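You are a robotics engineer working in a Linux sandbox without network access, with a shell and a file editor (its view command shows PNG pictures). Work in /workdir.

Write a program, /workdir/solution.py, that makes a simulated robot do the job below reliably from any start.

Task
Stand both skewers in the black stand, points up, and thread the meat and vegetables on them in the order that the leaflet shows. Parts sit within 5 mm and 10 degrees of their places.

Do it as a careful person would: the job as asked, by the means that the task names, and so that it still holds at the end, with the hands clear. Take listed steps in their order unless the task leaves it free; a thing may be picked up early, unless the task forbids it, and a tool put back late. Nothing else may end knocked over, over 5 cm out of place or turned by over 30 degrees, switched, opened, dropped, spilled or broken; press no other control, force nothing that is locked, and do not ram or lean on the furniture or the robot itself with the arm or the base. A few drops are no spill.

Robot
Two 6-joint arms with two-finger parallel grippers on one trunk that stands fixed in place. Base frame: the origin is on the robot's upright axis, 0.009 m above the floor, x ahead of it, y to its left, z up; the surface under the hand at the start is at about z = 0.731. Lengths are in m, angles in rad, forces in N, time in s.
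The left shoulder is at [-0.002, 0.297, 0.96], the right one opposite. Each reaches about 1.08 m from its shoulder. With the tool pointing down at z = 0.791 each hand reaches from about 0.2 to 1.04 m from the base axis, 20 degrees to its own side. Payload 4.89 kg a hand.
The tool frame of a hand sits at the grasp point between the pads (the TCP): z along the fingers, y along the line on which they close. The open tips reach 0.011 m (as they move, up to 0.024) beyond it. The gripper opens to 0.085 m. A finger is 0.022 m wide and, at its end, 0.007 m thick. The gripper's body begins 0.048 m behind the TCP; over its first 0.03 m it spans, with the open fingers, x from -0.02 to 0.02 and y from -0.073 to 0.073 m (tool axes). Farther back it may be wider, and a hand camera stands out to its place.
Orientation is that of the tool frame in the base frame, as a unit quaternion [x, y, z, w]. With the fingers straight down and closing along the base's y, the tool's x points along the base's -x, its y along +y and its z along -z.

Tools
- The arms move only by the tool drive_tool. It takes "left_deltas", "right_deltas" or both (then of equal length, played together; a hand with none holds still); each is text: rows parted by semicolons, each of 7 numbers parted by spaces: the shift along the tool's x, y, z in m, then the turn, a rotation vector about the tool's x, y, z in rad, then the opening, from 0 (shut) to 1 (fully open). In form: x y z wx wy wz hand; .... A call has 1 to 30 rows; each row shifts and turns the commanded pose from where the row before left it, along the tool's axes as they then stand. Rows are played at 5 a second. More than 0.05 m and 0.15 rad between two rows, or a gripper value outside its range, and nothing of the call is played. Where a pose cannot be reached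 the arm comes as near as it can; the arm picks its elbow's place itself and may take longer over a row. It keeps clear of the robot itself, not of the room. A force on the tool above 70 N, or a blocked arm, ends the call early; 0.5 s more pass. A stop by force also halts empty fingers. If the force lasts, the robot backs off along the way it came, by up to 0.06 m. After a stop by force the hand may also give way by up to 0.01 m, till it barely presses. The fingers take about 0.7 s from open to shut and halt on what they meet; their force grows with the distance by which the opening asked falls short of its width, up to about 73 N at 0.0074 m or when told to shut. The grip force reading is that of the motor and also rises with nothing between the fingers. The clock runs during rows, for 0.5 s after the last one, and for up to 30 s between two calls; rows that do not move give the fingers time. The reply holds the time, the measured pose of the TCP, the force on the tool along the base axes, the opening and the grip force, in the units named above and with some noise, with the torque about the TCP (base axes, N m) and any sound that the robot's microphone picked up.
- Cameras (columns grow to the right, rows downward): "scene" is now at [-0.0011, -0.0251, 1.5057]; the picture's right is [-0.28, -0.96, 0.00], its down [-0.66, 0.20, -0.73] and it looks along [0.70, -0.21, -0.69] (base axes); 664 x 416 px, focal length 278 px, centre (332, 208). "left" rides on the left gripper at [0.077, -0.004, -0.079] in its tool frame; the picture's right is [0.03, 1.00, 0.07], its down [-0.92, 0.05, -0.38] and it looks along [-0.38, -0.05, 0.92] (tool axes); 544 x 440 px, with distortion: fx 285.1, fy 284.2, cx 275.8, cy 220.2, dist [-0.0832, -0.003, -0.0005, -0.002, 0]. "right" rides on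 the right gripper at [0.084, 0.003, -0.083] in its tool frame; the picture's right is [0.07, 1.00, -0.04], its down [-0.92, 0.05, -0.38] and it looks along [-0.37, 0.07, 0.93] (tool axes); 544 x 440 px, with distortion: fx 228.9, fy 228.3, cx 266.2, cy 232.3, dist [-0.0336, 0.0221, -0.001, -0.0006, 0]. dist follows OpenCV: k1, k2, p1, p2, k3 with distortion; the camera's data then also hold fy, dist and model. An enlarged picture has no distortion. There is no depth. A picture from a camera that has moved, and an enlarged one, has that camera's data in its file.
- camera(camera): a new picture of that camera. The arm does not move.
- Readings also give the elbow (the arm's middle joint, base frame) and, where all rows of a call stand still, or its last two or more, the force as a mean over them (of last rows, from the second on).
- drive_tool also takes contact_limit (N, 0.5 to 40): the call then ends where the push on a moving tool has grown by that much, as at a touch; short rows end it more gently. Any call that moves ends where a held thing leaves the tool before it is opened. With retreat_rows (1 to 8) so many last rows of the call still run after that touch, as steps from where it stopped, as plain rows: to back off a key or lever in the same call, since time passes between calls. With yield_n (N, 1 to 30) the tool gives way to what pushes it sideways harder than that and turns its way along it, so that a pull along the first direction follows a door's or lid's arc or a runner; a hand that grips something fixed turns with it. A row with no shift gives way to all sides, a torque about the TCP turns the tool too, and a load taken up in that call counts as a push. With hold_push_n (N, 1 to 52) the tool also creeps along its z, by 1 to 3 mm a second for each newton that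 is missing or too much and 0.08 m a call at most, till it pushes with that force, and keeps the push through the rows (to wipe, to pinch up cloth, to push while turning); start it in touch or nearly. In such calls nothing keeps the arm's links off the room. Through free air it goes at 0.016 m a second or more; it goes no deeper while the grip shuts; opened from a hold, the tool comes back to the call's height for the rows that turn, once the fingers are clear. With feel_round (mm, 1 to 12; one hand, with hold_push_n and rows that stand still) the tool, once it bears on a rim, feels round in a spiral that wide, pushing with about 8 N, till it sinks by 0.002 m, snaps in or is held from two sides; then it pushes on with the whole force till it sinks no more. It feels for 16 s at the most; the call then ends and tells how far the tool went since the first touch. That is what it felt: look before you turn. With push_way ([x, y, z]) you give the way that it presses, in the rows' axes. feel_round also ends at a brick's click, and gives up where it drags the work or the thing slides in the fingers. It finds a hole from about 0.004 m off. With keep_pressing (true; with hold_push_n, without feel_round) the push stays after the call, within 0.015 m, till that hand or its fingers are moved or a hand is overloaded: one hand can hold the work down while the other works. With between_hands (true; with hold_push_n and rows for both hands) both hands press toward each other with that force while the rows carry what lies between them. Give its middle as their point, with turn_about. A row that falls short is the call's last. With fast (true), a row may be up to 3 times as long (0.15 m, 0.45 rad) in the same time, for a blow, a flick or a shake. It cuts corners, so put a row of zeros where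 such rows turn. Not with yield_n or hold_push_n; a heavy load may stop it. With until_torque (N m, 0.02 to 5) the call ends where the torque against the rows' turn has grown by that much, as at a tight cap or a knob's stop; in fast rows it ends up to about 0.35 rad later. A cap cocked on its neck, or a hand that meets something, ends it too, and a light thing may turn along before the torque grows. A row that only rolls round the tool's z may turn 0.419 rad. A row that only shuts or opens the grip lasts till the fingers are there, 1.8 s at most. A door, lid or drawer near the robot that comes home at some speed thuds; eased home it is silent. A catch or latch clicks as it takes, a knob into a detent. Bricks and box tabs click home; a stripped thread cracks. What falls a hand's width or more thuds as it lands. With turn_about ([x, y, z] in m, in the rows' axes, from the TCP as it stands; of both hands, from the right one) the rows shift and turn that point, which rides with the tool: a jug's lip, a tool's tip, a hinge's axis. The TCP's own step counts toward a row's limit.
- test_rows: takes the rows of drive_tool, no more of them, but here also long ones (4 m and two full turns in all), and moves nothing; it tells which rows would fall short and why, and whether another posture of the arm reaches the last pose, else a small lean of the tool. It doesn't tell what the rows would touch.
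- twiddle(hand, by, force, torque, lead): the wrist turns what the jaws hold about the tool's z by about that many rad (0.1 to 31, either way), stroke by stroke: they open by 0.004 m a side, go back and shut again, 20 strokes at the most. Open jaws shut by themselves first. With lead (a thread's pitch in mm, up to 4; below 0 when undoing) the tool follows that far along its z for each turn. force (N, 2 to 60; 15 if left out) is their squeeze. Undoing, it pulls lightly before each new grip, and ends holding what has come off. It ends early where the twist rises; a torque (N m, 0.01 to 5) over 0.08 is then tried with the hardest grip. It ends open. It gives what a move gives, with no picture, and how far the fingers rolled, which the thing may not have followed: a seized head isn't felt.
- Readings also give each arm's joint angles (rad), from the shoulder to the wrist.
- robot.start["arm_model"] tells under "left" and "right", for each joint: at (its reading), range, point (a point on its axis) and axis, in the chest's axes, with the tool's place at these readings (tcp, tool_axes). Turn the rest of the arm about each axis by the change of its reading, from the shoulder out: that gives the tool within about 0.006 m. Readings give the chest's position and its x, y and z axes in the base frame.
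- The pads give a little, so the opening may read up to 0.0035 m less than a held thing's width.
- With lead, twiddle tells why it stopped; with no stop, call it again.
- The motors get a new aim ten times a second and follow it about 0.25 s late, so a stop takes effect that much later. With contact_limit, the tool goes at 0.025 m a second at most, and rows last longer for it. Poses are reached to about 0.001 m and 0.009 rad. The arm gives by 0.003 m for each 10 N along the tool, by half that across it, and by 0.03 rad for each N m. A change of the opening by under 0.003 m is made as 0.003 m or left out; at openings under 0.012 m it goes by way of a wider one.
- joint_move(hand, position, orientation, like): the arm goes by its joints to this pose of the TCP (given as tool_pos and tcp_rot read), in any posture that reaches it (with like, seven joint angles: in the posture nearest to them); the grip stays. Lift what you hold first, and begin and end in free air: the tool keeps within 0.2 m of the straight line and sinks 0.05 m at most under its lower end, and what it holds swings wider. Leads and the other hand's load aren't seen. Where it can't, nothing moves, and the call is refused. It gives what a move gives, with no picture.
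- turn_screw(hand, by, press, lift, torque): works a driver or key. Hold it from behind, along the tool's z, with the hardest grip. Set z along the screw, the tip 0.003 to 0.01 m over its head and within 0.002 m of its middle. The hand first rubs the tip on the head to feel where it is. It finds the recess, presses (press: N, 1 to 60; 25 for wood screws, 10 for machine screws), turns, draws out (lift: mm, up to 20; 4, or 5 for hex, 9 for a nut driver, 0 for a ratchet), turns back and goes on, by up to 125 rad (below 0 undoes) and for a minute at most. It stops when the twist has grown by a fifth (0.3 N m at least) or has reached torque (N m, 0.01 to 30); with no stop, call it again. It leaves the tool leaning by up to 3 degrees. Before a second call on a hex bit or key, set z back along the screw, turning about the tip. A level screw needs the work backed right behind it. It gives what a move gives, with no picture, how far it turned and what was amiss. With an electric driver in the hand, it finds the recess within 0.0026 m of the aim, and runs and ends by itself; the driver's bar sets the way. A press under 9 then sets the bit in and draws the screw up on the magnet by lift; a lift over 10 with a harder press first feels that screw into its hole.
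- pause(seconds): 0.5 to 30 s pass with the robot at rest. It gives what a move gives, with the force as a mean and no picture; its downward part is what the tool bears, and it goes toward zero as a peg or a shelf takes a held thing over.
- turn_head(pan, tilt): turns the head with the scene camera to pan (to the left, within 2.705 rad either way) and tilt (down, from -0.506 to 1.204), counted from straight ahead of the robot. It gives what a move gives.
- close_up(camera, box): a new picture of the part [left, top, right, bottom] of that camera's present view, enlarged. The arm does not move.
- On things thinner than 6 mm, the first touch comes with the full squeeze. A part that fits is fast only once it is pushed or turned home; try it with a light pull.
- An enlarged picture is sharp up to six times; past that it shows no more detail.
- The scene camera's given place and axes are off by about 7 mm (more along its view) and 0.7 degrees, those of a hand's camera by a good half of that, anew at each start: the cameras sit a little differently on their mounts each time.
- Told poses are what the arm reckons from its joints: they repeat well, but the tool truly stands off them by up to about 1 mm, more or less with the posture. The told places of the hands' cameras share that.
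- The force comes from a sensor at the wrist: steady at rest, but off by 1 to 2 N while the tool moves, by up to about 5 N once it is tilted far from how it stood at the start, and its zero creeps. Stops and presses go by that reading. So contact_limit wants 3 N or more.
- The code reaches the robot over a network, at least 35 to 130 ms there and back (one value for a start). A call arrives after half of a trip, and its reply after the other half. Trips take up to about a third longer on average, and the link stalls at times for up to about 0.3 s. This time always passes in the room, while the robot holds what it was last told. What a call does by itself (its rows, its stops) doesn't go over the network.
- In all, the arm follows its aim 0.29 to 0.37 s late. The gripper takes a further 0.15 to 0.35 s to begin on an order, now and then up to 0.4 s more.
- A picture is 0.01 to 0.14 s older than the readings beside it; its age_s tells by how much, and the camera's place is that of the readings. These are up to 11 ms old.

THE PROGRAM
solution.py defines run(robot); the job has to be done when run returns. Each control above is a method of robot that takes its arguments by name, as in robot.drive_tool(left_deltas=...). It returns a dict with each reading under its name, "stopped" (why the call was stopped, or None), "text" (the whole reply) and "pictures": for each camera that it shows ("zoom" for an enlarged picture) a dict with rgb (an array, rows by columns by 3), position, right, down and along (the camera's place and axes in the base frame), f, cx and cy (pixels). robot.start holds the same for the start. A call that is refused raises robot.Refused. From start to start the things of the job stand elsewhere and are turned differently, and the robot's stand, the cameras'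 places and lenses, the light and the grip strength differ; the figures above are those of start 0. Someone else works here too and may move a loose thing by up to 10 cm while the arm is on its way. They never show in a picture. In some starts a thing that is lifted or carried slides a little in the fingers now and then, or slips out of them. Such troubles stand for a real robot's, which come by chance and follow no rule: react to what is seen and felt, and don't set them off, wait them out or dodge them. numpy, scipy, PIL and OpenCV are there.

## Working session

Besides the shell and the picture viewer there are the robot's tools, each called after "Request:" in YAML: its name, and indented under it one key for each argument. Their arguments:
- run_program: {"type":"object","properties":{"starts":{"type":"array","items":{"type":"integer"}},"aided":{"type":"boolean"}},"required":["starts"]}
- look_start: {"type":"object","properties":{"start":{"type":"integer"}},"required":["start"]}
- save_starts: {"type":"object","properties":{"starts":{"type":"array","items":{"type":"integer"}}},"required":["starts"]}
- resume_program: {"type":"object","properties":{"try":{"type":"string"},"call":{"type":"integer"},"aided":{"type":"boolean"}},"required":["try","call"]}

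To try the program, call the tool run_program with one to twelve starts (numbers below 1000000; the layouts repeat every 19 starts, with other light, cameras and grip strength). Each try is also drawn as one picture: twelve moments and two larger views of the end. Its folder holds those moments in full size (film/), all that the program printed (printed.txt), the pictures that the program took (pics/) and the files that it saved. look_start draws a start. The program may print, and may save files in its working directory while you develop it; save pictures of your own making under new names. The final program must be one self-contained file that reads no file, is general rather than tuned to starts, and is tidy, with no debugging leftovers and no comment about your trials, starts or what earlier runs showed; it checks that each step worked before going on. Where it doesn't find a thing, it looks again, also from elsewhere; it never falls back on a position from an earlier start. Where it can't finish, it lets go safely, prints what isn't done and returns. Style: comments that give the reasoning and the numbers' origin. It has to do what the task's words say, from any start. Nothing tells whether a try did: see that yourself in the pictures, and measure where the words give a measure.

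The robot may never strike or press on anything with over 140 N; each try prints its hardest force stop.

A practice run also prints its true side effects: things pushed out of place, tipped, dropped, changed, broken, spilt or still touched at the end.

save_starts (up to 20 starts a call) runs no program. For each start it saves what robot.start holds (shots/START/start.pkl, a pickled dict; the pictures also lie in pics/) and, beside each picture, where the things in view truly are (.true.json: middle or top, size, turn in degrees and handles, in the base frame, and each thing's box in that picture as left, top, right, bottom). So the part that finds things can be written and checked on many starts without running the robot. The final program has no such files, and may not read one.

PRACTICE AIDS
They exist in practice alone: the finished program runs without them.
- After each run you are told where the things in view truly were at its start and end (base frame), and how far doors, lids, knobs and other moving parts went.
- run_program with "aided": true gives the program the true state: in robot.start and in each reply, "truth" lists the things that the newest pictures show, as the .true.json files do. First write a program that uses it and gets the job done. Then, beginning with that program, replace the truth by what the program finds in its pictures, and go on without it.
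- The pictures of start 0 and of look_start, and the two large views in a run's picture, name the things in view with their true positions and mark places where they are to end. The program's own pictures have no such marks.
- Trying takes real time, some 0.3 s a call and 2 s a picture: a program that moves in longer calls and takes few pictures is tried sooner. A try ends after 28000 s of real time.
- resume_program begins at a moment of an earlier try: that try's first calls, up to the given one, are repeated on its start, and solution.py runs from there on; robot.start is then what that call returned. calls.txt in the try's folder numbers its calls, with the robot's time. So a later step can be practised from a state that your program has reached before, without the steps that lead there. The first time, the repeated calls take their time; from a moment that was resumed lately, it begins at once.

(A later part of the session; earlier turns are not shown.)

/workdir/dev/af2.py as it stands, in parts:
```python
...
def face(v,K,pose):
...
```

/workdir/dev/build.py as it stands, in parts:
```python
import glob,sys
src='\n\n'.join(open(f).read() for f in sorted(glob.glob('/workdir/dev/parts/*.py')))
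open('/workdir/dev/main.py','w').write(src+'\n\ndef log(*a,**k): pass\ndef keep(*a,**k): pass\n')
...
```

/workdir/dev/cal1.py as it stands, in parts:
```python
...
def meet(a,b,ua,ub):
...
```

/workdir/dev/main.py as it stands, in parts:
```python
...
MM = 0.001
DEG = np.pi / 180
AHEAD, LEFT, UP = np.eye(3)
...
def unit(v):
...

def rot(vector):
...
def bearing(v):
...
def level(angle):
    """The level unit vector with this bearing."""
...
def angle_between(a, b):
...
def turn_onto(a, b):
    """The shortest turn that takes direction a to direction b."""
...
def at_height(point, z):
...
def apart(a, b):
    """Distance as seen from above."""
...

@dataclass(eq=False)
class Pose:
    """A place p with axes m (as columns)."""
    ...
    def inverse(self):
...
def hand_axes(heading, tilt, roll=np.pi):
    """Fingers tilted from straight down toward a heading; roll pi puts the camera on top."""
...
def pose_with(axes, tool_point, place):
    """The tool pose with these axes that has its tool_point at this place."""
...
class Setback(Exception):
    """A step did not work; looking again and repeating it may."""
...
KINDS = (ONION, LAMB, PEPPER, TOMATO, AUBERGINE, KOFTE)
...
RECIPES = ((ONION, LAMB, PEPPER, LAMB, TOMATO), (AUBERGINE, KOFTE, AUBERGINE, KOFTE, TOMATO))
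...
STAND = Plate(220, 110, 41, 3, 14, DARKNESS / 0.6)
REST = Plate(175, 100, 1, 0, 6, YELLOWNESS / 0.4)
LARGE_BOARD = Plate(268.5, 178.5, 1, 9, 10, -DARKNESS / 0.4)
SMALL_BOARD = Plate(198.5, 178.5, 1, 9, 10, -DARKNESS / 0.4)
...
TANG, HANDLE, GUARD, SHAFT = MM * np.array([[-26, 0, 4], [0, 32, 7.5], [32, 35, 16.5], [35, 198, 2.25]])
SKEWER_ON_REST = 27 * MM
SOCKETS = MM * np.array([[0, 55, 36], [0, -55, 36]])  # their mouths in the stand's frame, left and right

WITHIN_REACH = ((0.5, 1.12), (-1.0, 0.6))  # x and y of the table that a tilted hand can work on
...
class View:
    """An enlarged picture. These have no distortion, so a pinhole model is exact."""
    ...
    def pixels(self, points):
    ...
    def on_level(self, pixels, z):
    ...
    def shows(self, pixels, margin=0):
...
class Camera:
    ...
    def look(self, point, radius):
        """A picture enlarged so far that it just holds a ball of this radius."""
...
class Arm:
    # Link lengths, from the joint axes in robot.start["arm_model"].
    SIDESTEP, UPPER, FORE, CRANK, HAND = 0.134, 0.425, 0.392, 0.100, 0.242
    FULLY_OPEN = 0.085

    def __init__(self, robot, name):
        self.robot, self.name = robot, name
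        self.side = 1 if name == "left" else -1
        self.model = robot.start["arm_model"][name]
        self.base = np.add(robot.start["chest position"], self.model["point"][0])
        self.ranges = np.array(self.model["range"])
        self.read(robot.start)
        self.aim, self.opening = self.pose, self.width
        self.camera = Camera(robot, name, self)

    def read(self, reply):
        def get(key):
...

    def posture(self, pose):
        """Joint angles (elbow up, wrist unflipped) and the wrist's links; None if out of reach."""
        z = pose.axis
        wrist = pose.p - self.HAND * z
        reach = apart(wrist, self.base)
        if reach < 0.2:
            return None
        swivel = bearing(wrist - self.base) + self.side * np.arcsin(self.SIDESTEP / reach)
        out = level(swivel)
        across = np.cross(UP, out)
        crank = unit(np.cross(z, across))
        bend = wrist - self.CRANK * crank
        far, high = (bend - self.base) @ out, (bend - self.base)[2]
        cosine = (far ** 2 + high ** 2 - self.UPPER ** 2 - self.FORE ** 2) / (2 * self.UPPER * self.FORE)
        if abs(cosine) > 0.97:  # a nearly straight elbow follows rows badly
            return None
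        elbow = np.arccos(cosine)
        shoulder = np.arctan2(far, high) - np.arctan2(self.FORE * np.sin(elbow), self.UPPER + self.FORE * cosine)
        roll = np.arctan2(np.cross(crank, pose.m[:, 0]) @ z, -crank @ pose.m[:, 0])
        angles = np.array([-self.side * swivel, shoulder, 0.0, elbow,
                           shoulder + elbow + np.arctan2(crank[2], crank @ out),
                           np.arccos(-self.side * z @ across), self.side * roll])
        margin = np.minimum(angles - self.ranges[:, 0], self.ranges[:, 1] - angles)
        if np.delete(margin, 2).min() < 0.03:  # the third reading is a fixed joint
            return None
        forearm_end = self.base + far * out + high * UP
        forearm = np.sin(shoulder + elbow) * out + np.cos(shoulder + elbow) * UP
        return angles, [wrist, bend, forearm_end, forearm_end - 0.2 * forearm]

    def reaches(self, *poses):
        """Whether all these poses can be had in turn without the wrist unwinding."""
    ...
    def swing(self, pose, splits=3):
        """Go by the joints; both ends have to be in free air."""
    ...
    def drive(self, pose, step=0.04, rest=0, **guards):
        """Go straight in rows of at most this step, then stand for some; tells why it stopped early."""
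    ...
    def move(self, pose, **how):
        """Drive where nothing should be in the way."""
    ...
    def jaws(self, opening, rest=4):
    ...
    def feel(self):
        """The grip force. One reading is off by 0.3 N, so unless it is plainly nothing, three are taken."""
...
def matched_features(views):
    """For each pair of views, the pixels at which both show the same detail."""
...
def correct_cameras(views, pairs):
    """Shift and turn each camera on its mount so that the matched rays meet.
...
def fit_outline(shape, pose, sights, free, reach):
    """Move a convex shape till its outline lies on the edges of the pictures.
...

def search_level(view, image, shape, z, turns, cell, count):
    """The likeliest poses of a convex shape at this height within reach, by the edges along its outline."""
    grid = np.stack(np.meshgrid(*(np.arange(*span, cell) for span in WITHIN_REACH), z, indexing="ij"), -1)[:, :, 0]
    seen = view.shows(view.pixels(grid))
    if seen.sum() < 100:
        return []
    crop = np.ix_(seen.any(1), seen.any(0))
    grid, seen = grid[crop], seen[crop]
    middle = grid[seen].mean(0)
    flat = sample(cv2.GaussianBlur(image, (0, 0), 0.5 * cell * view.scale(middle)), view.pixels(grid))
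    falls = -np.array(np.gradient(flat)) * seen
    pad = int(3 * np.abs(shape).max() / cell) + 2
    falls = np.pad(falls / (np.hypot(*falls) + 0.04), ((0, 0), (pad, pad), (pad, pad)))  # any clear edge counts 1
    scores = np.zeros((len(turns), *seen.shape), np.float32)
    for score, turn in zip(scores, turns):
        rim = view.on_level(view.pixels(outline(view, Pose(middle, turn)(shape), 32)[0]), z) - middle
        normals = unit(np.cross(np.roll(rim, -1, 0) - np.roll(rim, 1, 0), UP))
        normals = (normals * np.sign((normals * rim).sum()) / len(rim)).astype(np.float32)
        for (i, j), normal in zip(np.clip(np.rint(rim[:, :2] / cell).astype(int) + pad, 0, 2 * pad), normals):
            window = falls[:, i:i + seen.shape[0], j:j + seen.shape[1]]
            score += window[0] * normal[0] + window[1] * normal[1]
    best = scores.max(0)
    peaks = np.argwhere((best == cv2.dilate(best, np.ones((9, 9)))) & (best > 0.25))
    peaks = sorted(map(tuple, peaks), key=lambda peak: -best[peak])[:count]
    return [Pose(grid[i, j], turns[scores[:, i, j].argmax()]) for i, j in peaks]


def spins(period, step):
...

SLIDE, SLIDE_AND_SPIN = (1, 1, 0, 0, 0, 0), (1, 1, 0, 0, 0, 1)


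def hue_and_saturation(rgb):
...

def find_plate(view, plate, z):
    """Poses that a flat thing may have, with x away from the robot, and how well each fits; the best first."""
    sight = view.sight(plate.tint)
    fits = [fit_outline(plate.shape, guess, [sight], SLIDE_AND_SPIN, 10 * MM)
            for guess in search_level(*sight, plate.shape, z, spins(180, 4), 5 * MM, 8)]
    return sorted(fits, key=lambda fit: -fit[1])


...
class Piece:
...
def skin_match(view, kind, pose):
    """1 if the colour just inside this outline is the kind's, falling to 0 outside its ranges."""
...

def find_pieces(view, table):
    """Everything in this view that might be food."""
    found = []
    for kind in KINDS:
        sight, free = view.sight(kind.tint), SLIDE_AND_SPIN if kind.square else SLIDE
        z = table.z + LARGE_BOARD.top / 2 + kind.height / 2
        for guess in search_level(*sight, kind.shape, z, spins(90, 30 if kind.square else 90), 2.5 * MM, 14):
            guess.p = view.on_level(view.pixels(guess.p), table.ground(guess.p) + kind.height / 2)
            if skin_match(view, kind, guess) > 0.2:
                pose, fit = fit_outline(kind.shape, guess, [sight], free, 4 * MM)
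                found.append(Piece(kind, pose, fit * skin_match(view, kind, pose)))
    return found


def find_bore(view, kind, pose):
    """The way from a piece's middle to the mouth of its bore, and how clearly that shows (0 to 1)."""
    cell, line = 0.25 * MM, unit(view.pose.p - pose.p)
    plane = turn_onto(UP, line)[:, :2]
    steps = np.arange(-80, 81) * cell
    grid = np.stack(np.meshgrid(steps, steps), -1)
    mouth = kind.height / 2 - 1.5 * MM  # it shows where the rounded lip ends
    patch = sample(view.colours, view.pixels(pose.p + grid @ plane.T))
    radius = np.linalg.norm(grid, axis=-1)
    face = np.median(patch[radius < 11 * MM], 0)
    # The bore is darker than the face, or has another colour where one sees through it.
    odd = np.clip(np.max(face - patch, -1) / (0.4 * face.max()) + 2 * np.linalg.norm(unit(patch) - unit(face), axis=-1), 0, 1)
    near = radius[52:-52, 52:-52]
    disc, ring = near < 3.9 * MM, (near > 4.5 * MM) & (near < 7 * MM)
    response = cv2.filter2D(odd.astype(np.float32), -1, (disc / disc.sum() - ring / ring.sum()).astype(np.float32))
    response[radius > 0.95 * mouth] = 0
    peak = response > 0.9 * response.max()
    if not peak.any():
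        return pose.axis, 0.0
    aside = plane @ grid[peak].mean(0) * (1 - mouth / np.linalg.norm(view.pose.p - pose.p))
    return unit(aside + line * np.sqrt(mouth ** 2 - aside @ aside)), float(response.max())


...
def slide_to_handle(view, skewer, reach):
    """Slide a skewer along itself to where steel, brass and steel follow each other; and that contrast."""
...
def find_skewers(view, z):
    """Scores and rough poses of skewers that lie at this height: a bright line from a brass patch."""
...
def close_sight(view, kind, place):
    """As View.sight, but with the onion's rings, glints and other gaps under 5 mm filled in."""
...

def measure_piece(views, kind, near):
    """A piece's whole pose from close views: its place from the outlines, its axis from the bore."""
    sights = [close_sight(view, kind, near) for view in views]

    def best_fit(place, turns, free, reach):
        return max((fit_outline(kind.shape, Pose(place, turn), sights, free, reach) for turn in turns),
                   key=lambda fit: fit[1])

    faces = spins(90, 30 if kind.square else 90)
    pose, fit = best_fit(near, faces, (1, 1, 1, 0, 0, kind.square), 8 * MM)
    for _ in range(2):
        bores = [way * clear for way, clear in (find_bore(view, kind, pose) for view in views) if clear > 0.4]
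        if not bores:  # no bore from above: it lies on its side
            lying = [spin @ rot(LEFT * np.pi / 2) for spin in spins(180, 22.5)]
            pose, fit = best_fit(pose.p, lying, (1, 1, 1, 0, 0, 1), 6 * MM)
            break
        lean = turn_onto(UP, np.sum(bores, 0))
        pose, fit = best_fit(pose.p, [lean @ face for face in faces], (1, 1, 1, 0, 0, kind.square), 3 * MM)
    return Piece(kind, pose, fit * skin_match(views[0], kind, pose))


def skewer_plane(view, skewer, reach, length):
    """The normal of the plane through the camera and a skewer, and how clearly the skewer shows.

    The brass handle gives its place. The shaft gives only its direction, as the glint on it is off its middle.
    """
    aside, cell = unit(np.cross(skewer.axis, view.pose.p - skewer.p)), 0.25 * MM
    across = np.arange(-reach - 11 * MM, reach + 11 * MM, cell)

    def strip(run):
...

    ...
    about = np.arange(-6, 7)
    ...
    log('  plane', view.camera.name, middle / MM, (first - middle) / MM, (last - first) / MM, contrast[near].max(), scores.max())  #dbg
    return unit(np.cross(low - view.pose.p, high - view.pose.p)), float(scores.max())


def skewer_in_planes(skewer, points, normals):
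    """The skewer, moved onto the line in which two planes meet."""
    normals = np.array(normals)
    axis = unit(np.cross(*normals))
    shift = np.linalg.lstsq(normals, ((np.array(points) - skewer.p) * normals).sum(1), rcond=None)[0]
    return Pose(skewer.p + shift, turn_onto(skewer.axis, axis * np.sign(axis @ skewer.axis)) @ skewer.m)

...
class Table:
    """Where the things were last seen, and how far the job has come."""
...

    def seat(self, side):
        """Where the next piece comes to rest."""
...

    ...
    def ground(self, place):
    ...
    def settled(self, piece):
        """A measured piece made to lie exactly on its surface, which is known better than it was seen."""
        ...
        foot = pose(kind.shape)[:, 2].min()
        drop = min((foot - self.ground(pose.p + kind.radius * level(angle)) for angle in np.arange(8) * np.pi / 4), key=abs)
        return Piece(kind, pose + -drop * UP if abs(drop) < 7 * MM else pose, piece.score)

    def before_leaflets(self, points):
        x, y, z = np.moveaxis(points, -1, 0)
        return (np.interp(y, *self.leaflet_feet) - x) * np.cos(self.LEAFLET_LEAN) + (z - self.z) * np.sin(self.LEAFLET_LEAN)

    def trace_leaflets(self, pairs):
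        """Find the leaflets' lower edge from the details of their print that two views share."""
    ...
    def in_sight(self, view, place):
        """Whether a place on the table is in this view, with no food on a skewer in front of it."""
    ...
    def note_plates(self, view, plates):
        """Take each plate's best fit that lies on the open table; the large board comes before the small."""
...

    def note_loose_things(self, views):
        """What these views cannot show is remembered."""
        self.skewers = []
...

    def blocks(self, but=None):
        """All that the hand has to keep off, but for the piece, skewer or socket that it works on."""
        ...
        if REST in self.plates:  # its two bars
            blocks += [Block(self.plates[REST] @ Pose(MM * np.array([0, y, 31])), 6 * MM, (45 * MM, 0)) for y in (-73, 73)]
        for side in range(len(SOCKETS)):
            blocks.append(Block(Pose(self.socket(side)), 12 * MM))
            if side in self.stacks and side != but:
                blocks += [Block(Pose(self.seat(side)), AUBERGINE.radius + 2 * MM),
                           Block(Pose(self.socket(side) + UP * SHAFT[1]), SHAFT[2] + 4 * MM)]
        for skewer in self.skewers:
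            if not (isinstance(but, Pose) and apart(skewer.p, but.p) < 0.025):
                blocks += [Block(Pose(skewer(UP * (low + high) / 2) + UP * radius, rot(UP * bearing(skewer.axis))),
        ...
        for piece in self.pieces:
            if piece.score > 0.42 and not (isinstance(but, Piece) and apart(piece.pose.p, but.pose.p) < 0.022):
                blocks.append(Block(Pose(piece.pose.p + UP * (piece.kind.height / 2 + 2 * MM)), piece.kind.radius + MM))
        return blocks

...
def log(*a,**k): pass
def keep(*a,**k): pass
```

```bash
cd /workdir/dev && python - <<'E'
import re
def sub(f,a,b):
    s=open('parts/'+f).read(); assert s.count(a)==1,(f,a,s.count(a)); open('parts/'+f,'w').write(s.replace(a,b))

# ---- robot
sub('20_robot.py','''        self.aim, self.opening = self.pose, self.width
''','''        self.aim, self.opening = self.pose, self.width
        self.strength = None  # the grip force of the shut jaws, once it is measured
''')
s=open('parts/20_robot.py').read()
s+='''
    def lower(self, pose, step=2 * MM):
        """Go on till the hand is there or touches; tells how far short it ended."""
        self.drive(pose, step=step, contact_limit=3.5)  # just above the 3 N that the sensor's drift asks for
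        return np.linalg.norm(self.aim.p - pose.p)

    def pinch(self, width, firmness):
        """Close on soft food by feel.

        A millimetre under its width the jaws press with 20 N and crush it. Short of that their force
        grows to about a twentieth of their strength, so half of this is safe; it is some five times
        a piece's weight. The opening shrinks by tenths, and as the jaws take no step under 3 mm,
        each try begins from farther out.
        """
        opening, wanted = width + 1.3 * MM, firmness * (self.TOUCH + self.strength / 36)
        while opening > width - 4 * MM:
            self.jaws(opening, rest=0)
            squeeze = self.feel()
            log('  pinch', (opening - width) / MM, (self.width - width) / MM, squeeze)  #dbg
            if squeeze >= wanted:
                log('pinched', (opening - width) / MM, (self.width - width) / MM, squeeze)  #dbg
                return
            if squeeze < self.TOUCH:
                opening -= 0.12 * MM
            else:  # a very soft piece never pushes back with the whole force
                opening, wanted = opening - 0.03 * MM, wanted * 0.985
            self.jaws(width + 8 * MM, rest=0)
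        raise Setback("the fingers closed on nothing")
'''
open('parts/20_robot.py','w').write(s)
sub('20_robot.py','''    FULLY_OPEN = 0.085
''','''    FULLY_OPEN = 0.085
    TOUCH = 0.4  # N; the least grip force that stands out from the reading's noise
''')
sub('20_robot.py','''    def posture(self, pose):''','''    def inward(self, place):
        return unit(at_height(self.base - place, 0))

    def posture(self, pose):''')

# ---- fit
s=open('parts/40_fit.py').read()
s=s.replace('''def search_level(''','''def best_fit(shape, guesses, sights, free, reach):
    """The best of fit_outline from several guesses."""
    return max((fit_outline(shape, guess, sights, free, reach) for guess in guesses),
               key=lambda fit: fit[1], default=(None, 0.0))


def search_level(''')
open('parts/40_fit.py','w').write(s)

# ---- find
sub('50_find.py','''SLIDE, SLIDE_AND_SPIN = (1, 1, 0, 0, 0, 0), (1, 1, 0, 0, 0, 1)
''','''SLIDE, SLIDE_AND_SPIN = (1, 1, 0, 0, 0, 0), (1, 1, 0, 0, 0, 1)
ON_ITS_SIDE = [spin @ rot(LEFT * np.pi / 2) for spin in spins(180, 22.5)]
''')
sub('50_find.py','''def find_plate(view, plate, z):
    """Poses that a flat thing may have, with x away from the robot, and how well each fits; the best first."""
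    sight = view.sight(plate.tint)
    fits = [fit_outline(plate.shape, guess, [sight], SLIDE_AND_SPIN, 10 * MM)
            for guess in search_level(*sight, plate.shape, z, spins(180, 4), 5 * MM, 8)]
''','''def find_plate(view, plate, z, last_seen=None):
    """Poses that a flat thing may have, with x away from the robot, and how well each fits; the best first."""
    sight = view.sight(plate.tint)
    guesses = search_level(*sight, plate.shape, z, spins(180, 4), 5 * MM, 8) + [last_seen]
    fits = [fit_outline(plate.shape, guess, [sight], SLIDE_AND_SPIN, 10 * MM) for guess in guesses if guess]
''')
sub('50_find.py','''def find_pieces(view, table):
    """Everything in this view that might be food."""
    found = []
    for kind in KINDS:
        sight, free = view.sight(kind.tint), SLIDE_AND_SPIN if kind.square else SLIDE
        z = table.z + LARGE_BOARD.top / 2 + kind.height / 2
        for guess in search_level(*sight, kind.shape, z, spins(90, 30 if kind.square else 90), 2.5 * MM, 14):
            guess.p = view.on_level(view.pixels(guess.p), table.ground(guess.p) + kind.height / 2)
''','''def upright_turns(kind):
    return spins(90, 30 if kind.square else 90)


def find_pieces(view, table, on_its_side):
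    """Everything in this view that might be food."""
    found = []
    for kind in KINDS:
        turns, half = (ON_ITS_SIDE, kind.girth / 2) if on_its_side else (upright_turns(kind), kind.height / 2)
        sight, free = view.sight(kind.tint), SLIDE_AND_SPIN if len(turns) > 1 else SLIDE
        for guess in search_level(*sight, kind.shape, table.z + LARGE_BOARD.top / 2 + half, turns, 2.5 * MM, 14):
            guess.p = view.on_level(view.pixels(guess.p), table.ground(guess.p) + half)
''')
sub('50_find.py','''    sights = [close_sight(view, kind, near) for view in views]

    def best_fit(place, turns, free, reach):
        return max((fit_outline(kind.shape, Pose(place, turn), sights, free, reach) for turn in turns),
                   key=lambda fit: fit[1])

    faces = spins(90, 30 if kind.square else 90)
    pose, fit = best_fit(near, faces, (1, 1, 1, 0, 0, kind.square), 8 * MM)
    for _ in range(2):
        bores = [way * clear for way, clear in (find_bore(view, kind, pose) for view in views) if clear > 0.4]
        if not bores:  # no bore from above: it lies on its side
            lying = [spin @ rot(LEFT * np.pi / 2) for spin in spins(180, 22.5)]
            pose, fit = best_fit(pose.p, lying, (1, 1, 1, 0, 0, 1), 6 * MM)
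            break
        lean = turn_onto(UP, np.sum(bores, 0))
        pose, fit = best_fit(pose.p, [lean @ face for face in faces], (1, 1, 1, 0, 0, kind.square), 3 * MM)
''','''    sights = [close_sight(view, kind, near) for view in views]

    def fitted(place, turns, reach):
        guesses = [Pose(place, turn) for turn in turns]
        return best_fit(kind.shape, guesses, sights, (1, 1, 1, 0, 0, len(turns) > 1), reach)

    pose, fit = fitted(near, upright_turns(kind), 8 * MM)
    for _ in range(2):
        bores = [way * clear for way, clear in (find_bore(view, kind, pose) for view in views) if clear > 0.4]
        if not bores:  # no bore shows from above
            pose, fit = fitted(pose.p, ON_ITS_SIDE, 6 * MM)
            break
        lean = turn_onto(UP, np.sum(bores, 0))
        pose, fit = fitted(pose.p, [lean @ turn for turn in upright_turns(kind)], 3 * MM)
''')
sub('50_find.py','''    odd = np.clip(np.max(face - patch, -1) / (0.4 * face.max()) + 2 * np.linalg.norm(unit(patch) - unit(face), axis=-1), 0, 1)
''','''    darker = np.max(face - patch, -1) / (0.4 * face.max() + 1e-6)
    odd = np.clip(darker + 2 * np.linalg.norm(unit(patch) - unit(face), axis=-1), 0, 1)
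''')
sub('50_find.py','''def skewer_plane(view, skewer, reach, length):
    """The normal of the plane through the camera and a skewer, and how clearly the skewer shows.
''','''def sight_skewer(view, skewer, reach, length):
    """The skewer, moved across the line of sight to where this view shows it; and how clearly it shows.
''')
sub('50_find.py','''    return unit(np.cross(low - view.pose.p, high - view.pose.p)), float(scores.max())


def skewer_in_planes(skewer, points, normals):
    """The skewer, moved onto the line in which two planes meet."""
    normals = np.array(normals)
    axis = unit(np.cross(*normals))
    shift = np.linalg.lstsq(normals, ((np.array(points) - skewer.p) * normals).sum(1), rcond=None)[0]
''','''    return pose_with(turn_onto(skewer.axis, high - low) @ skewer.m, grip.mean() * UP, low), float(scores.max())


def skewer_plane(view, skewer, length):
    """The plane through the camera and a skewer, as a point and a normal."""
    for reach in (20 * MM, 5 * MM):
        skewer, clear = sight_skewer(view, skewer, reach, length)
    if clear < SKEWER_SHOWS:
        raise Setback("the skewer is not where it should be")
    return view.pose.p, unit(np.cross(skewer.axis, skewer.p - view.pose.p))


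def skewer_in_planes(skewer, planes):
    """The skewer, moved onto the line in which two planes meet."""
    points, normals = map(np.array, zip(*planes))
    axis = unit(np.cross(*normals))
    shift = np.linalg.lstsq(normals, ((points - skewer.p) * normals).sum(1), rcond=None)[0]
''')
sub('50_find.py','''ON_ITS_SIDE = [''','''SKEWER_SHOWS = 0.3  # sight_skewer gives 0.5 or more for a skewer, and under 0.15 for the print behind it
ON_ITS_SIDE = [''')

# ---- table
sub('60_table.py','''        drop = min((foot - self.ground(pose.p + kind.radius * level(angle)) for angle in np.arange(8) * np.pi / 4), key=abs)
''','''        drop = min((foot - self.ground(pose.p + kind.radius * spin[0]) for spin in spins(360, 45)), key=abs)
''')
sub('60_table.py','''        return (np.interp(y, *self.leaflet_feet) - x) * np.cos(self.LEAFLET_LEAN) + (z - self.z) * np.sin(self.LEAFLET_LEAN)
''','''        before = np.interp(y, *self.leaflet_feet) - x
        return before * np.cos(self.LEAFLET_LEAN) + (z - self.z) * np.sin(self.LEAFLET_LEAN)
''')
s=open('parts/60_table.py').read()
a=s.index('    def note_loose_things'); b=s.index('    def blocks(')
s=s[:a]+'''    def note_skewers(self, views):
        self.skewers, wanted = [], len(SOCKETS) - len(self.stacks)
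        found = [guess for view in views if wanted for guess in find_skewers(view, self.z + SKEWER_ON_REST)
                 if self.in_sight(view, guess[1].p) and self.before_leaflets(at_height(guess[1].p, self.z)) > 0]
        for _, skewer in sorted(found, key=lambda guess: -guess[0]):
            # The rest's wood can pass for brass, and a shaft that crosses it for another skewer.
            twice = any(apart(other.inverse()(skewer([UP * GUARD[1], UP * 0.12])), UP).max() < 12 * MM
                        for other in self.skewers)
            if not twice and len(self.skewers) < wanted:
                log('skewer seen', _, skewer.p, skewer.axis)  #dbg
                self.skewers.append(skewer)

    def note_pieces(self, views, fallen_too):
        """What these views cannot show is remembered."""
        self.pieces = [piece for piece in self.pieces if not any(self.in_sight(view, piece.pose.p) for view in views)]
        for view, on_its_side in itertools.product(views, {False, fallen_too}):
            self.pieces += [piece for piece in find_pieces(view, self, on_its_side) if piece.score > 0.25
                            and self.in_sight(view, piece.pose.p) and self.before_leaflets(piece.pose.p) > 0.015]

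    def forget(self, place):
        self.pieces = [piece for piece in self.pieces if apart(piece.pose.p, place) > SAME_PLACE]

    def free_spots(self):
        """Places on the boards, those farthest from other food first."""
        spots = [self.plates[board]([x, y, board.top]) for board in (LARGE_BOARD, SMALL_BOARD) if board in self.plates
                 for x, y in itertools.product(*np.outer(board.core - 0.03, np.linspace(-1, 1, 4)))]
        taken = [piece.pose.p for piece in self.pieces if piece.score > LIKELY]
        return sorted(spots, key=lambda spot: -min((apart(spot, place) for place in taken), default=0))

'''+s[b:]
s=s.replace('''@dataclass(eq=False)
class Block:''','''SAME_PLACE = 22 * MM  # the middles of two pieces, or of two handles, are farther apart than this
LIKELY = 0.42         # food scores more than this, shadows and stains less


@dataclass(eq=False)
class Block:''')
s=s.replace("apart(skewer.p, but.p) < 0.025","apart(skewer.p, but.p) < SAME_PLACE")
s=s.replace('''            if piece.score > 0.42 and not (isinstance(but, Piece) and apart(piece.pose.p, but.pose.p) < 0.022):
                blocks.append(Block(Pose(piece.pose.p + UP * (piece.kind.height / 2 + 2 * MM)), piece.kind.radius + MM))
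''','''            if piece.score > LIKELY and not (isinstance(but, Piece) and apart(piece.pose.p, but.pose.p) < SAME_PLACE):
                top = piece.pose(piece.kind.shape)[:, 2].max()
                blocks.append(Block(Pose(at_height(piece.pose.p, top + 2 * MM)), piece.kind.radius + MM))
''')
s=s.replace('''            blocks += [Block(self.plates[REST] @ Pose(MM * np.array([0, y, 31])), 6 * MM, (45 * MM, 0)) for y in (-73, 73)]
''','''            blocks += [Block(self.plates[REST] @ Pose(MM * np.array([0, y, 31])), 6 * MM, (45 * MM, 0))
                       for y in (-73, 73)]
''')
open('parts/60_table.py','w').write(s)
E
cat > parts/70_plan.py <<'E'
# ---------------------------------------------------------------- choosing how to hold things

# At this tilt a skewer passes in front of the hand's camera, and the wrist stays 40 mm over the table.
FOOD_TILT = 49 * DEG
PAD_CORNER = MM * np.array([-9, 0, 21])     # 2.5 mm inside the pads' lowest corner at that tilt
PAD_MIDDLE = MM * np.array([-3, 0, 15])     # a shaft through here runs across the whole pad
CAMERA_EDGE = MM * np.array([97, 0, -82])   # where the camera's housing comes nearest to a skewer
SHAFT_GRIP = GUARD[1] + 24 * MM             # the pads just clear the guard
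TRAVEL = 0.34                               # over the table: the skewers' points, a piece, and 0.05 of sinking
SKEWER_TRAVEL = TRAVEL + 0.06               # a held skewer hangs so much lower than a piece
TIGHT, ROOMY = 1.5 * MM, 8 * MM


@dataclass(eq=False)
class Visit:
    """A pose of the hand among the things, reached straight down from a gate above them."""
    arm: Arm
    pose: Pose
    gate: Pose
    opening: float
    cost: float


def cheapest(visits):
    return min(filter(None, visits), key=lambda visit: visit.cost, default=None)


def visit(table, arm, pose, opening, blocks, cost=0.0, height=TRAVEL):
    """The visit to this pose, dearer where it is tight or far; None if it cannot be made."""
    if not arm.posture(pose):
        return None
    room = table.room(arm, pose, opening, blocks)
    if room < TIGHT:
        return None
    inward = arm.inward(pose.p)
    for drawn_in in (0, 0.04):
        gate = Pose(at_height(pose.p, table.z + height) + drawn_in * inward, pose.m)
        # The pose has to stay in reach when a last look shifts it a little.
        spare = [Pose(pose.p - 5 * MM * inward, rot(UP * turn * DEG) @ pose.m) for turn in (-2, 2)]
        if arm.reaches(gate, pose, *spare):
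            slant = [Pose(p, pose.m) for p in np.linspace(pose.p, gate.p, 5)] if drawn_in else []
            if all(arm.posture(step) and table.room(arm, step, opening, blocks) > TIGHT for step in slant):
                stretch = max(0.9 - arm.posture(gate)[0][3], 0)
                return Visit(arm, pose, gate, opening, cost + max(ROOMY - room, 0) / MM + 5 * stretch + 50 * drawn_in)
    return None


def width_between_pads(piece, axes):
    shape = piece.kind.shape
    return piece.kind.girth + np.ptp(piece.pose(shape) @ axes[:, 1]) - np.ptp(shape[:, 0])


def downward(axes):
    """Down, as nearly as the plane of the pads allows."""
    return unit(np.cross(np.cross(UP, axes[:, 1]), axes[:, 1]))


def holds_on_piece(table, arm, piece, tilt):
    """Visits that put the pads on a piece's sides, the hand at this tilt against its bore."""
    kind, blocks = piece.kind, table.blocks(but=piece)
    for flip, degrees in itertools.product((0, np.pi), range(0, 360, 10)):
        frame = piece.pose.m @ rot(AHEAD * flip)
        axes = frame @ hand_axes(degrees * DEG, tilt)
        if axes[2, 2] > -0.6 or abs(axes[2, 1]) > 0.45:  # the hand, or one finger, would be too low
            continue
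        # A square piece taken across its corners may turn and come loose.
        askew = abs((degrees + 45) % 90 - 45) / 4 * kind.square + 12 * abs(axes[2, 1])
        sideways = 1.5 * (1 - unit(piece.pose.p - arm.base) @ axes[:, 2])
        # The pads' lower corner goes 5 mm over the piece's foot, but no deeper than keeps its middle on them.
        down = -frame[:, 2] if frame[2, 2] > 0.7 else downward(axes)
        depth = min((kind.shape @ (down @ frame)).max() - 5 * MM, 11 * MM)
        corner = PAD_CORNER * [np.clip(-2 * down @ axes[:, 0], -1, 1), 1, 1]
        for higher, play in itertools.product((0, 4 * MM, 9 * MM), (14 * MM, 8 * MM)):
            pose = pose_with(axes, corner, piece.pose.p + (depth - higher) * down)
            cost = askew + sideways + 20 * higher / kind.height + (14 * MM - play) / (4 * MM)
            found = visit(table, arm, pose, width_between_pads(piece, axes) + play, blocks, cost)
            yield found
            if not arm.posture(pose) or found and found.cost < cost + 1.5:
                break


def upright_grip(tool, piece):
    """A piece's pose in the tool's frame, its z taken as the end of the bore that is nearer the camera."""
    grip = tool.inverse() @ piece
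    return grip if grip.axis @ CAMERA_EDGE > 0 else Pose(grip.p, grip.m @ rot(AHEAD * np.pi))


def righting(grip):
    """The hand's axes that make the held thing stand upright, with the fingers heading straight ahead."""
    return rot(-UP * bearing(grip.m[2])) @ grip.m.T


def way_onto_skewer(table, arm, side, kind, grip):
    """The visit that sets a held piece on its seat; grip is the piece's pose in the tool's frame."""
    axes, blocks = righting(grip), table.blocks(but=side)
    corner, camera = (np.array([PAD_CORNER, CAMERA_EDGE]) - grip.p) @ axes.T
    # Where the pads stand out under the piece, it is let go a little higher and slides home.
    place = table.seat(side) + UP * max(kind.height / 2, 4 * MM - corner[2])
    if camera[0] > -2 * SHAFT[2] and place[2] + camera[2] < table.point(side)[2] + 0.03:
        return None
    normal = bearing(table.plates[STAND].m[:, 0])
    return cheapest(visit(table, arm, pose_with(rot(UP * (normal + degrees * DEG)) @ axes, grip.p, place),
                          kind.girth + 14 * MM, blocks, abs(degrees) / 15) for degrees in range(-80, 81, 5))


def best_hold(table, arms, piece, side):
    """The best hold from which a piece can go straight onto this skewer."""
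    holds = []
    for arm in arms:
        hold = cheapest(holds_on_piece(table, arm, piece, FOOD_TILT))
        way = hold and way_onto_skewer(table, arm, side, piece.kind, upright_grip(hold.pose, piece.pose))
        if way:
            hold.cost += way.cost
            holds.append(hold)
    return cheapest(holds)


def detour(table, arms, piece, side):
    """The two visits that take a piece anyhow and set it down on a board so that best_hold finds a way."""
    holds = [cheapest(holds_on_piece(table, arm, piece, tilt))
             for arm in arms for tilt in (0, FOOD_TILT / 2, FOOD_TILT, np.pi / 2, np.pi - FOOD_TILT)]
    kind, pose, blocks = piece.kind, piece.pose, table.blocks(but=piece)
    laid = turn_onto(pose.axis, UP) @ pose.m if pose.axis[2] > 0.7 else pose.m
    for spot, degrees in itertools.product(table.free_spots()[:10], sorted(range(-180, 180, 30), key=abs)):
        axes = rot(UP * degrees * DEG) @ laid
        there = Pose(spot - UP * (kind.shape @ axes[2]).min(), axes)
        ways = {visit(table, hold.arm, there @ pose.inverse() @ hold.pose, hold.opening, blocks, hold.cost): hold
                for hold in holds if hold}
        way = cheapest(ways)
        onward = way and best_hold(table, arms, Piece(kind, there, piece.score), side)
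        if onward and table.room(onward.arm, onward.pose, onward.opening, blocks) > 3 * TIGHT:
            return ways[way], way
    raise Setback(f"the {kind.name} cannot be taken")


def hold_on_skewer(table, arm, skewer):
    """The visit that takes a lying skewer by its shaft, the fingers slanting toward the handle.

    At 45 degrees to the shaft, the hand is as steep when the skewer stands as when it lies.
    Off its rest the shaft lies low, and is taken nearer the pads' corner.
    """
    axes = hand_axes(bearing(-skewer.axis), 45 * DEG - np.arcsin(skewer.axis[2]) / 2)
    return cheapest(visit(table, arm, pose_with(axes, point, skewer(UP * (SHAFT_GRIP + along))), 24 * MM,
                          table.blocks(but=skewer), 3 * shallow + along / (2 * MM), SKEWER_TRAVEL)
                    for shallow, point in enumerate(np.linspace(PAD_MIDDLE, PAD_CORNER, 3)) for along in (0, 15 * MM))


def way_into_socket(table, arm, side, grip):
    """The visit that seats a held skewer. The hand comes from the side, so the head sees the other way across."""
    axes, blocks, socket = righting(grip), table.blocks(but=side), table.socket(side)
    turns = {degrees: rot(UP * (bearing(socket) - arm.side * degrees * DEG)) for degrees in range(35, 100, 5)}
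    return cheapest(visit(table, arm, pose_with(turn @ axes, grip.p, socket), 34 * MM, blocks,
                          abs(degrees - 80) / 10, SKEWER_TRAVEL) for degrees, turn in turns.items())
E
python - <<'E'
f='/workdir/dev/parts/60_table.py'; s=open(f).read()
s=s.replace('''    def seat(self, side):''','''    def point(self, side):
        return self.socket(side) + UP * SHAFT[1]

    def seat(self, side):''')
s=s.replace("Block(Pose(self.socket(side) + UP * SHAFT[1]), SHAFT[2] + 4 * MM)","Block(Pose(self.point(side)), SHAFT[2] + 4 * MM)")
open(f,'w').write(s)
E
cat > parts/75_look.py <<'E'
# ---------------------------------------------------------------- looking about

# The views for setting a hand's camera right. They see the same place with different parts of the
# picture and rolled both ways, which tells a shift of the camera from a turn. In degrees: heading,
# tilt and roll of the line of sight, how far the camera is turned from it, and then the distance.
SETTING_VIEWS = ((-30, 55, 0, 30, 20, 0.7), (0, 40, -70, -30, 20, 0.38), (0, 40, -70, 30, -25, 0.38),
                 (-30, 40, -140, -30, 20, 0.45), (30, 25, -140, -30, -25, 0.38), (30, 55, 0, -30, 20, 0.7),
                 (0, 40, 70, 30, 20, 0.38), (0, 40, 70, -30, -25, 0.38), (-30, 25, 140, 30, -25, 0.38))
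CAMERA_PITCH = 22 * DEG  # a hand's camera looks toward the fingers by this much
MIDDLE = np.mean(WITHIN_REACH, axis=1)


class Lookout:
    """The robot, and the ways in which it keeps its picture of the table up to date."""

    def __init__(self, robot):
        self.robot = robot
        self.arms = [Arm(robot, "right"), Arm(robot, "left")]
        self.head = Camera(robot, "scene")
        self.table = Table()

    def rise(self, arm, height=TRAVEL):
        """Straight up, or drawn in as far as the arm's reach asks."""
        top = Pose(at_height(arm.aim.p, self.table.z + height), arm.aim.m)
        if arm.aim.p[2] < top.p[2] - 0.01:
            tops = [top + drawn_in * arm.inward(top.p) for drawn_in in (0, 0.04, 0.08)]
            arm.move(next(filter(arm.posture, tops), top))

    def park(self, but=None):
        """Take the hands up, and out of the head's view and each other's way."""
        for arm in self.arms:
            home = Pose(np.array([0.4, 0.55, 1.1] if arm.side > 0 else [0.32, -0.8, 1.1]), hand_axes(0, 0, 0))
            if arm is not but and apart(arm.aim.p, home.p) > 0.01:
                self.rise(arm)
                arm.swing(home)

    def views_from_above(self, place, radius):
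        """Two pictures of a place by the nearer hand's camera, the second from 0.16 m nearer."""
        arm = min(self.arms, key=lambda arm: apart(arm.base, place))
        over = at_height(place, self.table.z + TRAVEL)
        for drawn_in, degrees in itertools.product((0, 0.08, 0.16), (10, 30)):
            heading = bearing(place - arm.base) - arm.side * degrees * DEG  # straight out, the wrist is at its stop
            poses = [Pose(over - (drawn_in + back) * level(heading), hand_axes(heading, FOOD_TILT))
                     for back in (0.16, 0)]
            if arm.reaches(*poses):
                self.park(but=arm)
                for pose in poses:
                    arm.swing(pose)
                    arm.jaws(arm.FULLY_OPEN)
                    yield arm.camera.look(place, radius)
                return

    def views_of_all(self):
        for y in np.arange(WITHIN_REACH[1][0] + 0.2, WITHIN_REACH[1][1] - 0.1, 0.2):
            yield from self.views_from_above(np.array([MIDDLE[0], y, self.table.z]), 0.25)

    def locate_stand(self, views):
        """Take the stand's pose from the first of these views that shows it."""
        table = self.table
        for view in views:
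            for stand, fit in find_plate(view, STAND, table.z, table.plates.get(STAND))[:1]:
                log('stand by', view.camera.name, fit, (stand.p - table.plates.get(STAND, stand).p) / MM, truth=('stand', stand.p + UP * 0.018))  #dbg
                if fit > 0.35:  # the fingers may hide half of it
                    table.plates[STAND] = stand
                    return stand
        raise Setback("the stand is not in sight")

    def check_stand(self, arm):
        """Measure the stand with the hand that is to work on it, so that this arm's errors cancel."""
        old = self.table.plates[STAND]
        new = self.locate_stand(camera.look(old.p, radius) for camera, radius in ((arm.camera, 0.14), (self.head, 0.25)))
        if apart(old(SOCKETS), new(SOCKETS)).max() > 10 * MM:
            raise Setback("the stand has been moved")

    def setting_views(self, arm):
        target = self.table.plates[STAND].p + [0.15, 0.12 * arm.side, 0.09]  # between stand and leaflets
        self.park(but=arm)
        for heading, tilt, roll, aside, down, distance in SETTING_VIEWS:
            sight = hand_axes(bearing(target - arm.base) - arm.side * heading * DEG, tilt * DEG, -arm.side * roll * DEG)
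            axes = sight @ rot(AHEAD * arm.side * aside * DEG) @ rot(LEFT * (CAMERA_PITCH + down * DEG))
            pose = pose_with(axes, arm.camera.mount.p, target - distance * sight[:, 2])
            with contextlib.suppress(Setback):  # some may be out of reach; the others suffice
                arm.swing(pose)
                arm.move(pose)  # so that it stands quite still
                yield arm.camera.look(target, 0.2)

    def get_ready(self):
        """Try the grippers, set the cameras right, and measure the table's height and where the leaflets stand."""
        table = self.table
        self.park()
        for arm in self.arms:
            arm.jaws(0, rest=8)
            arm.strength = arm.feel()
            arm.jaws(arm.FULLY_OPEN)
        self.robot.turn_head(pan=-0.2, tilt=0.75)  # toward MIDDLE
        stand = self.locate_stand(itertools.chain([self.head.look([*MIDDLE, table.z], 1)], self.views_of_all()))
        self.park()
        views = [self.head.look(stand.p - 0.08 * AHEAD, 0.2), self.head.look(stand.p + [0.17, 0, 0.13], 0.28)]
        hand_views = [view for arm in self.arms for view in self.setting_views(arm)]
        pairs = matched_features(views + hand_views)
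        if len(pairs) < 10:
            raise Setback("the cameras see too little to be set right")
        correct_cameras(views + hand_views, pairs)
        sights = [view.sight(STAND.tint) for view in hand_views]
        stand, fit = fit_outline(STAND.shape, self.locate_stand(views), sights, (1, 1, 1, 0, 0, 1), 25 * MM)
        log('ready', fit, stand.p, len(pairs), len(hand_views), [a.strength for a in self.arms], [c.error.p / MM for c in (self.head, *(a.camera for a in self.arms))], truth=('stand', stand.p + UP * 0.018))  #dbg
        if fit < 0.5:
            raise Setback("the cameras do not agree on where the stand is")
        table.plates[STAND], table.z = stand, stand.p[2]
        table.trace_leaflets(pairs)

    def survey(self, thorough):
        """Look over the whole table, since things may have been moved; if thorough, with the hands' cameras too."""
        table = self.table
        self.park()
        wide = self.head.look([*MIDDLE, table.z], 0.38)
        views = [self.head.look([MIDDLE[0], MIDDLE[1] + aside, table.z], 0.2) for aside in (0.45, 0, -0.45)]
        if thorough:
            views += self.views_of_all()
            self.park()
        stand = self.locate_stand([wide, *views])
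        table.note_plates(wide, (REST, LARGE_BOARD, SMALL_BOARD))
        close = self.head.look(stand.p + 0.1 * UP, 0.13)
        for side in SIDES:
            if not table.stacks.get(side):
                table.stacks.pop(side, None)
                if sight_skewer(close, Pose(table.socket(side)), 4 * MM, 0.19)[1] > SKEWER_SHOWS:
                    table.stacks[side] = []
        table.note_skewers(views)
        table.note_pieces(views, fallen_too=thorough)
        keep('survey', wide=wide, parts=views, table=table, stack=close)  #dbg
E
cat > parts/78_held.py <<'E'
# ---------------------------------------------------------------- things in the hand

class HeldSkewer:
    """A skewer between the pads; hold is the visit that took it, grip its pose in the tool's frame."""

    def __init__(self, hold, pose):
        self.hold, self.arm, self.grip = hold, hold.arm, hold.arm.pose.inverse() @ pose

    def in_hand(self):
        return abs(self.arm.width - 2 * SHAFT[2]) < 2 * MM


class HeldPiece:
    """A piece between the pads. Slides are measured against a first picture, so that errors of seeing cancel."""

    def __init__(self, hold, kind, pose):
        self.hold, self.arm, self.kind = hold, hold.arm, kind
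        self.grip = self.first_grip = upright_grip(self.arm.pose, pose)
        self.grip.p[1] = 0  # the pads have pushed it into the middle
        self.first_sight = self.sight()
        if not self.first_sight or apart(self.grip.inverse()(self.first_sight[0]), UP) > 4 * MM:
            raise Setback(f"the {kind.name} is not well between the fingers")

    def sight(self):
        """Its middle and the way of its bore as they look, in the tool's frame; None if it is not there."""
        kind, tool = self.kind, self.arm.pose
        held = tool @ self.grip
        view = self.arm.camera.look(held.p, 0.04)
        forward = unit(np.cross(tool.m[:, 1], view.pose.p - held.p))
        pose, fit = best_fit(kind.shape, [held + slide * MM * forward for slide in (0, -4, 4, -8, 8)],
                             [facing_sight(view, kind, held)], (1, 1, 1, 0, 0, kind.square), 4 * MM)
        keep('sight', view=view, tool=tool, grip=self.grip, kind=kind.name, pose=pose, fit=fit)  #dbg
        log('  sight', fit, held.inverse()(pose.p) / MM)  #dbg
        if fit < 0.3:  # empty fingers give half of this at most
            return None
        return tool.inverse()(pose.p), find_bore(view, kind, pose)[0] @ tool.m

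    def in_hand(self):
        return self.arm.feel() > self.arm.TOUCH or bool(self.sight())

    def has_slid(self):
        """Measure the grip anew; tells whether it has changed by more than the measuring errs."""
        sight, old = self.sight(), self.grip
        if not sight:
            raise Setback(f"the {self.kind.name} has slipped from the fingers")
        # Flat pads let it slide only in their plane, and tip only about the line on which they close.
        shift = (sight[0] - self.first_sight[0]) * [1, 0, 1]
        tip = np.arcsin(np.cross(self.first_sight[1], sight[1])[1])
        self.grip = Pose(self.first_grip.p + shift, rot(LEFT * tip * (abs(tip) > 14 * DEG)) @ self.first_grip.m)
        log('in hand', old.inverse()(self.grip.p) / MM, tip / DEG, self.arm.squeeze, truth=(self.kind.name, self.arm.pose(self.grip.p)))  #dbg
        return np.linalg.norm(self.grip.p - old.p) > 4.5 * MM or angle_between(self.grip.axis, old.axis) > 14 * DEG
E
cat > parts/80_cook.py <<'E'
# ---------------------------------------------------------------- doing the job

TRIES = 8  # for each skewer and each piece


class Cook(Lookout):
    def __init__(self, robot):
        super().__init__(robot)
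        self.troubles = (Setback, robot.Refused)
        self.tried = []  # what has been tried for, and where
        self.slips = collections.Counter()  # how often each kind did not come up with the fingers

    def tries_at(self, what, place):
        return sum(other is what and apart(place, there) < SAME_PLACE for other, there in self.tried)

    # ---- carrying and letting go

    @staticmethod
    def placing(arm, held, place):
        """The aim that makes a thing, now at the pose held, stand upright at this place."""
        return pose_with(turn_onto(held.axis, UP) @ arm.aim.m, arm.aim.inverse()(held.p), place)

    @staticmethod
    def let_go(way):
        """Open, draw the fingers back from the shaft, and rise to the gate."""
        arm = way.arm
        arm.jaws(way.opening)
        back = -15 * MM * arm.aim.axis
        arm.move(arm.aim + back, step=8 * MM)
        arm.move(Pose(way.gate.p + back, arm.aim.m))

    def set_down(self, way):
        way.arm.swing(way.gate)
        way.arm.move(way.pose + 0.04 * UP)
        way.arm.lower(way.pose)
        self.let_go(way)

    def deliver(self, load, step):
        """Do a step with what the hand holds, several times if need be; failing that, put the thing back."""
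        arm = load.arm
        for tries_left in (3, 2, 1, 0):
            try:
                return step()
            except self.troubles as trouble:
                log('! retry', trouble)  #dbg
                with contextlib.suppress(Setback):
                    self.rise(arm, load.hold.gate.p[2] - self.table.z)
                if not load.in_hand():
                    raise
                if not tries_left:
                    self.set_down(load.hold)
                    raise

    # ---- skewers

    def stand_skewer(self, side):
        """Whether it then stands is left to the next survey."""
        table, skewers = self.table, {}
        for skewer, arm in itertools.product(table.skewers, self.arms):
            hold = hold_on_skewer(table, arm, skewer)
            way = hold and way_into_socket(table, arm, side, hold.pose.inverse() @ skewer)
            if way:
                hold.cost += way.cost + 10 * self.tries_at(arm, skewer.p)
                skewers[hold] = skewer
        hold = cheapest(skewers)
        if not hold:
            raise Setback("no skewer can be taken")
        self.tried.append((hold.arm, skewers[hold].p))
        load = self.take_skewer(hold, skewers[hold])
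        self.deliver(load, lambda: self.insert(load, side))

    def take_skewer(self, hold, skewer):
        """Measure a skewer from the side and from above, and pick it up."""
        arm = hold.arm
        across = unit(np.cross(skewer.axis, UP))
        across *= np.sign(across @ arm.inward(skewer.p))
        arm.swing(hold.gate + 0.22 * across + (TRAVEL - SKEWER_TRAVEL) * UP)
        arm.jaws(hold.opening)
        views = [arm.camera.look(skewer(UP * 0.06), 0.11)]
        arm.swing(hold.gate)
        arm.move(hold.pose + 0.07 * UP, rest=1)
        views.append(arm.camera.look(skewer(UP * 0.04), 0.085))
        keep('take_skewer', views=views, skewer=skewer)  #dbg
        skewer = skewer_in_planes(skewer, [skewer_plane(view, skewer, 0.12) for view in views])
        skewer, contrast = slide_to_handle(views[1], skewer, 15 * MM)
        log('skewer', contrast, skewer.axis, truth=('steel', skewer(UP * 0.086)))  #dbg
        hold = hold_on_skewer(self.table, arm, skewer)
        if contrast < 0.3 or not hold or not arm.reaches(arm.aim, hold.pose):
            raise Setback("the skewer is not where it was")
        arm.move(hold.pose + 25 * MM * UP)
        if arm.lower(hold.pose, 4 * MM) > 4 * MM:
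            raise Setback("the fingers met something beside the skewer")
        arm.jaws(0)
        log('shut', arm.width, arm.squeeze, arm.force)  #dbg
        load = HeldSkewer(hold, skewer)
        if not load.in_hand():
            raise Setback("the fingers did not get the shaft")
        arm.move(arm.aim + 0.04 * UP, step=0.01)
        return load

    def insert(self, load, side):
        table, arm = self.table, load.arm
        self.rise(arm, SKEWER_TRAVEL)
        way = way_into_socket(table, arm, side, load.grip)
        if not way:
            raise Setback("the socket is out of reach")
        arm.swing(way.gate)
        arm.move(way.pose + UP * (18 * MM - TANG[0]), rest=2)
        if not load.in_hand():
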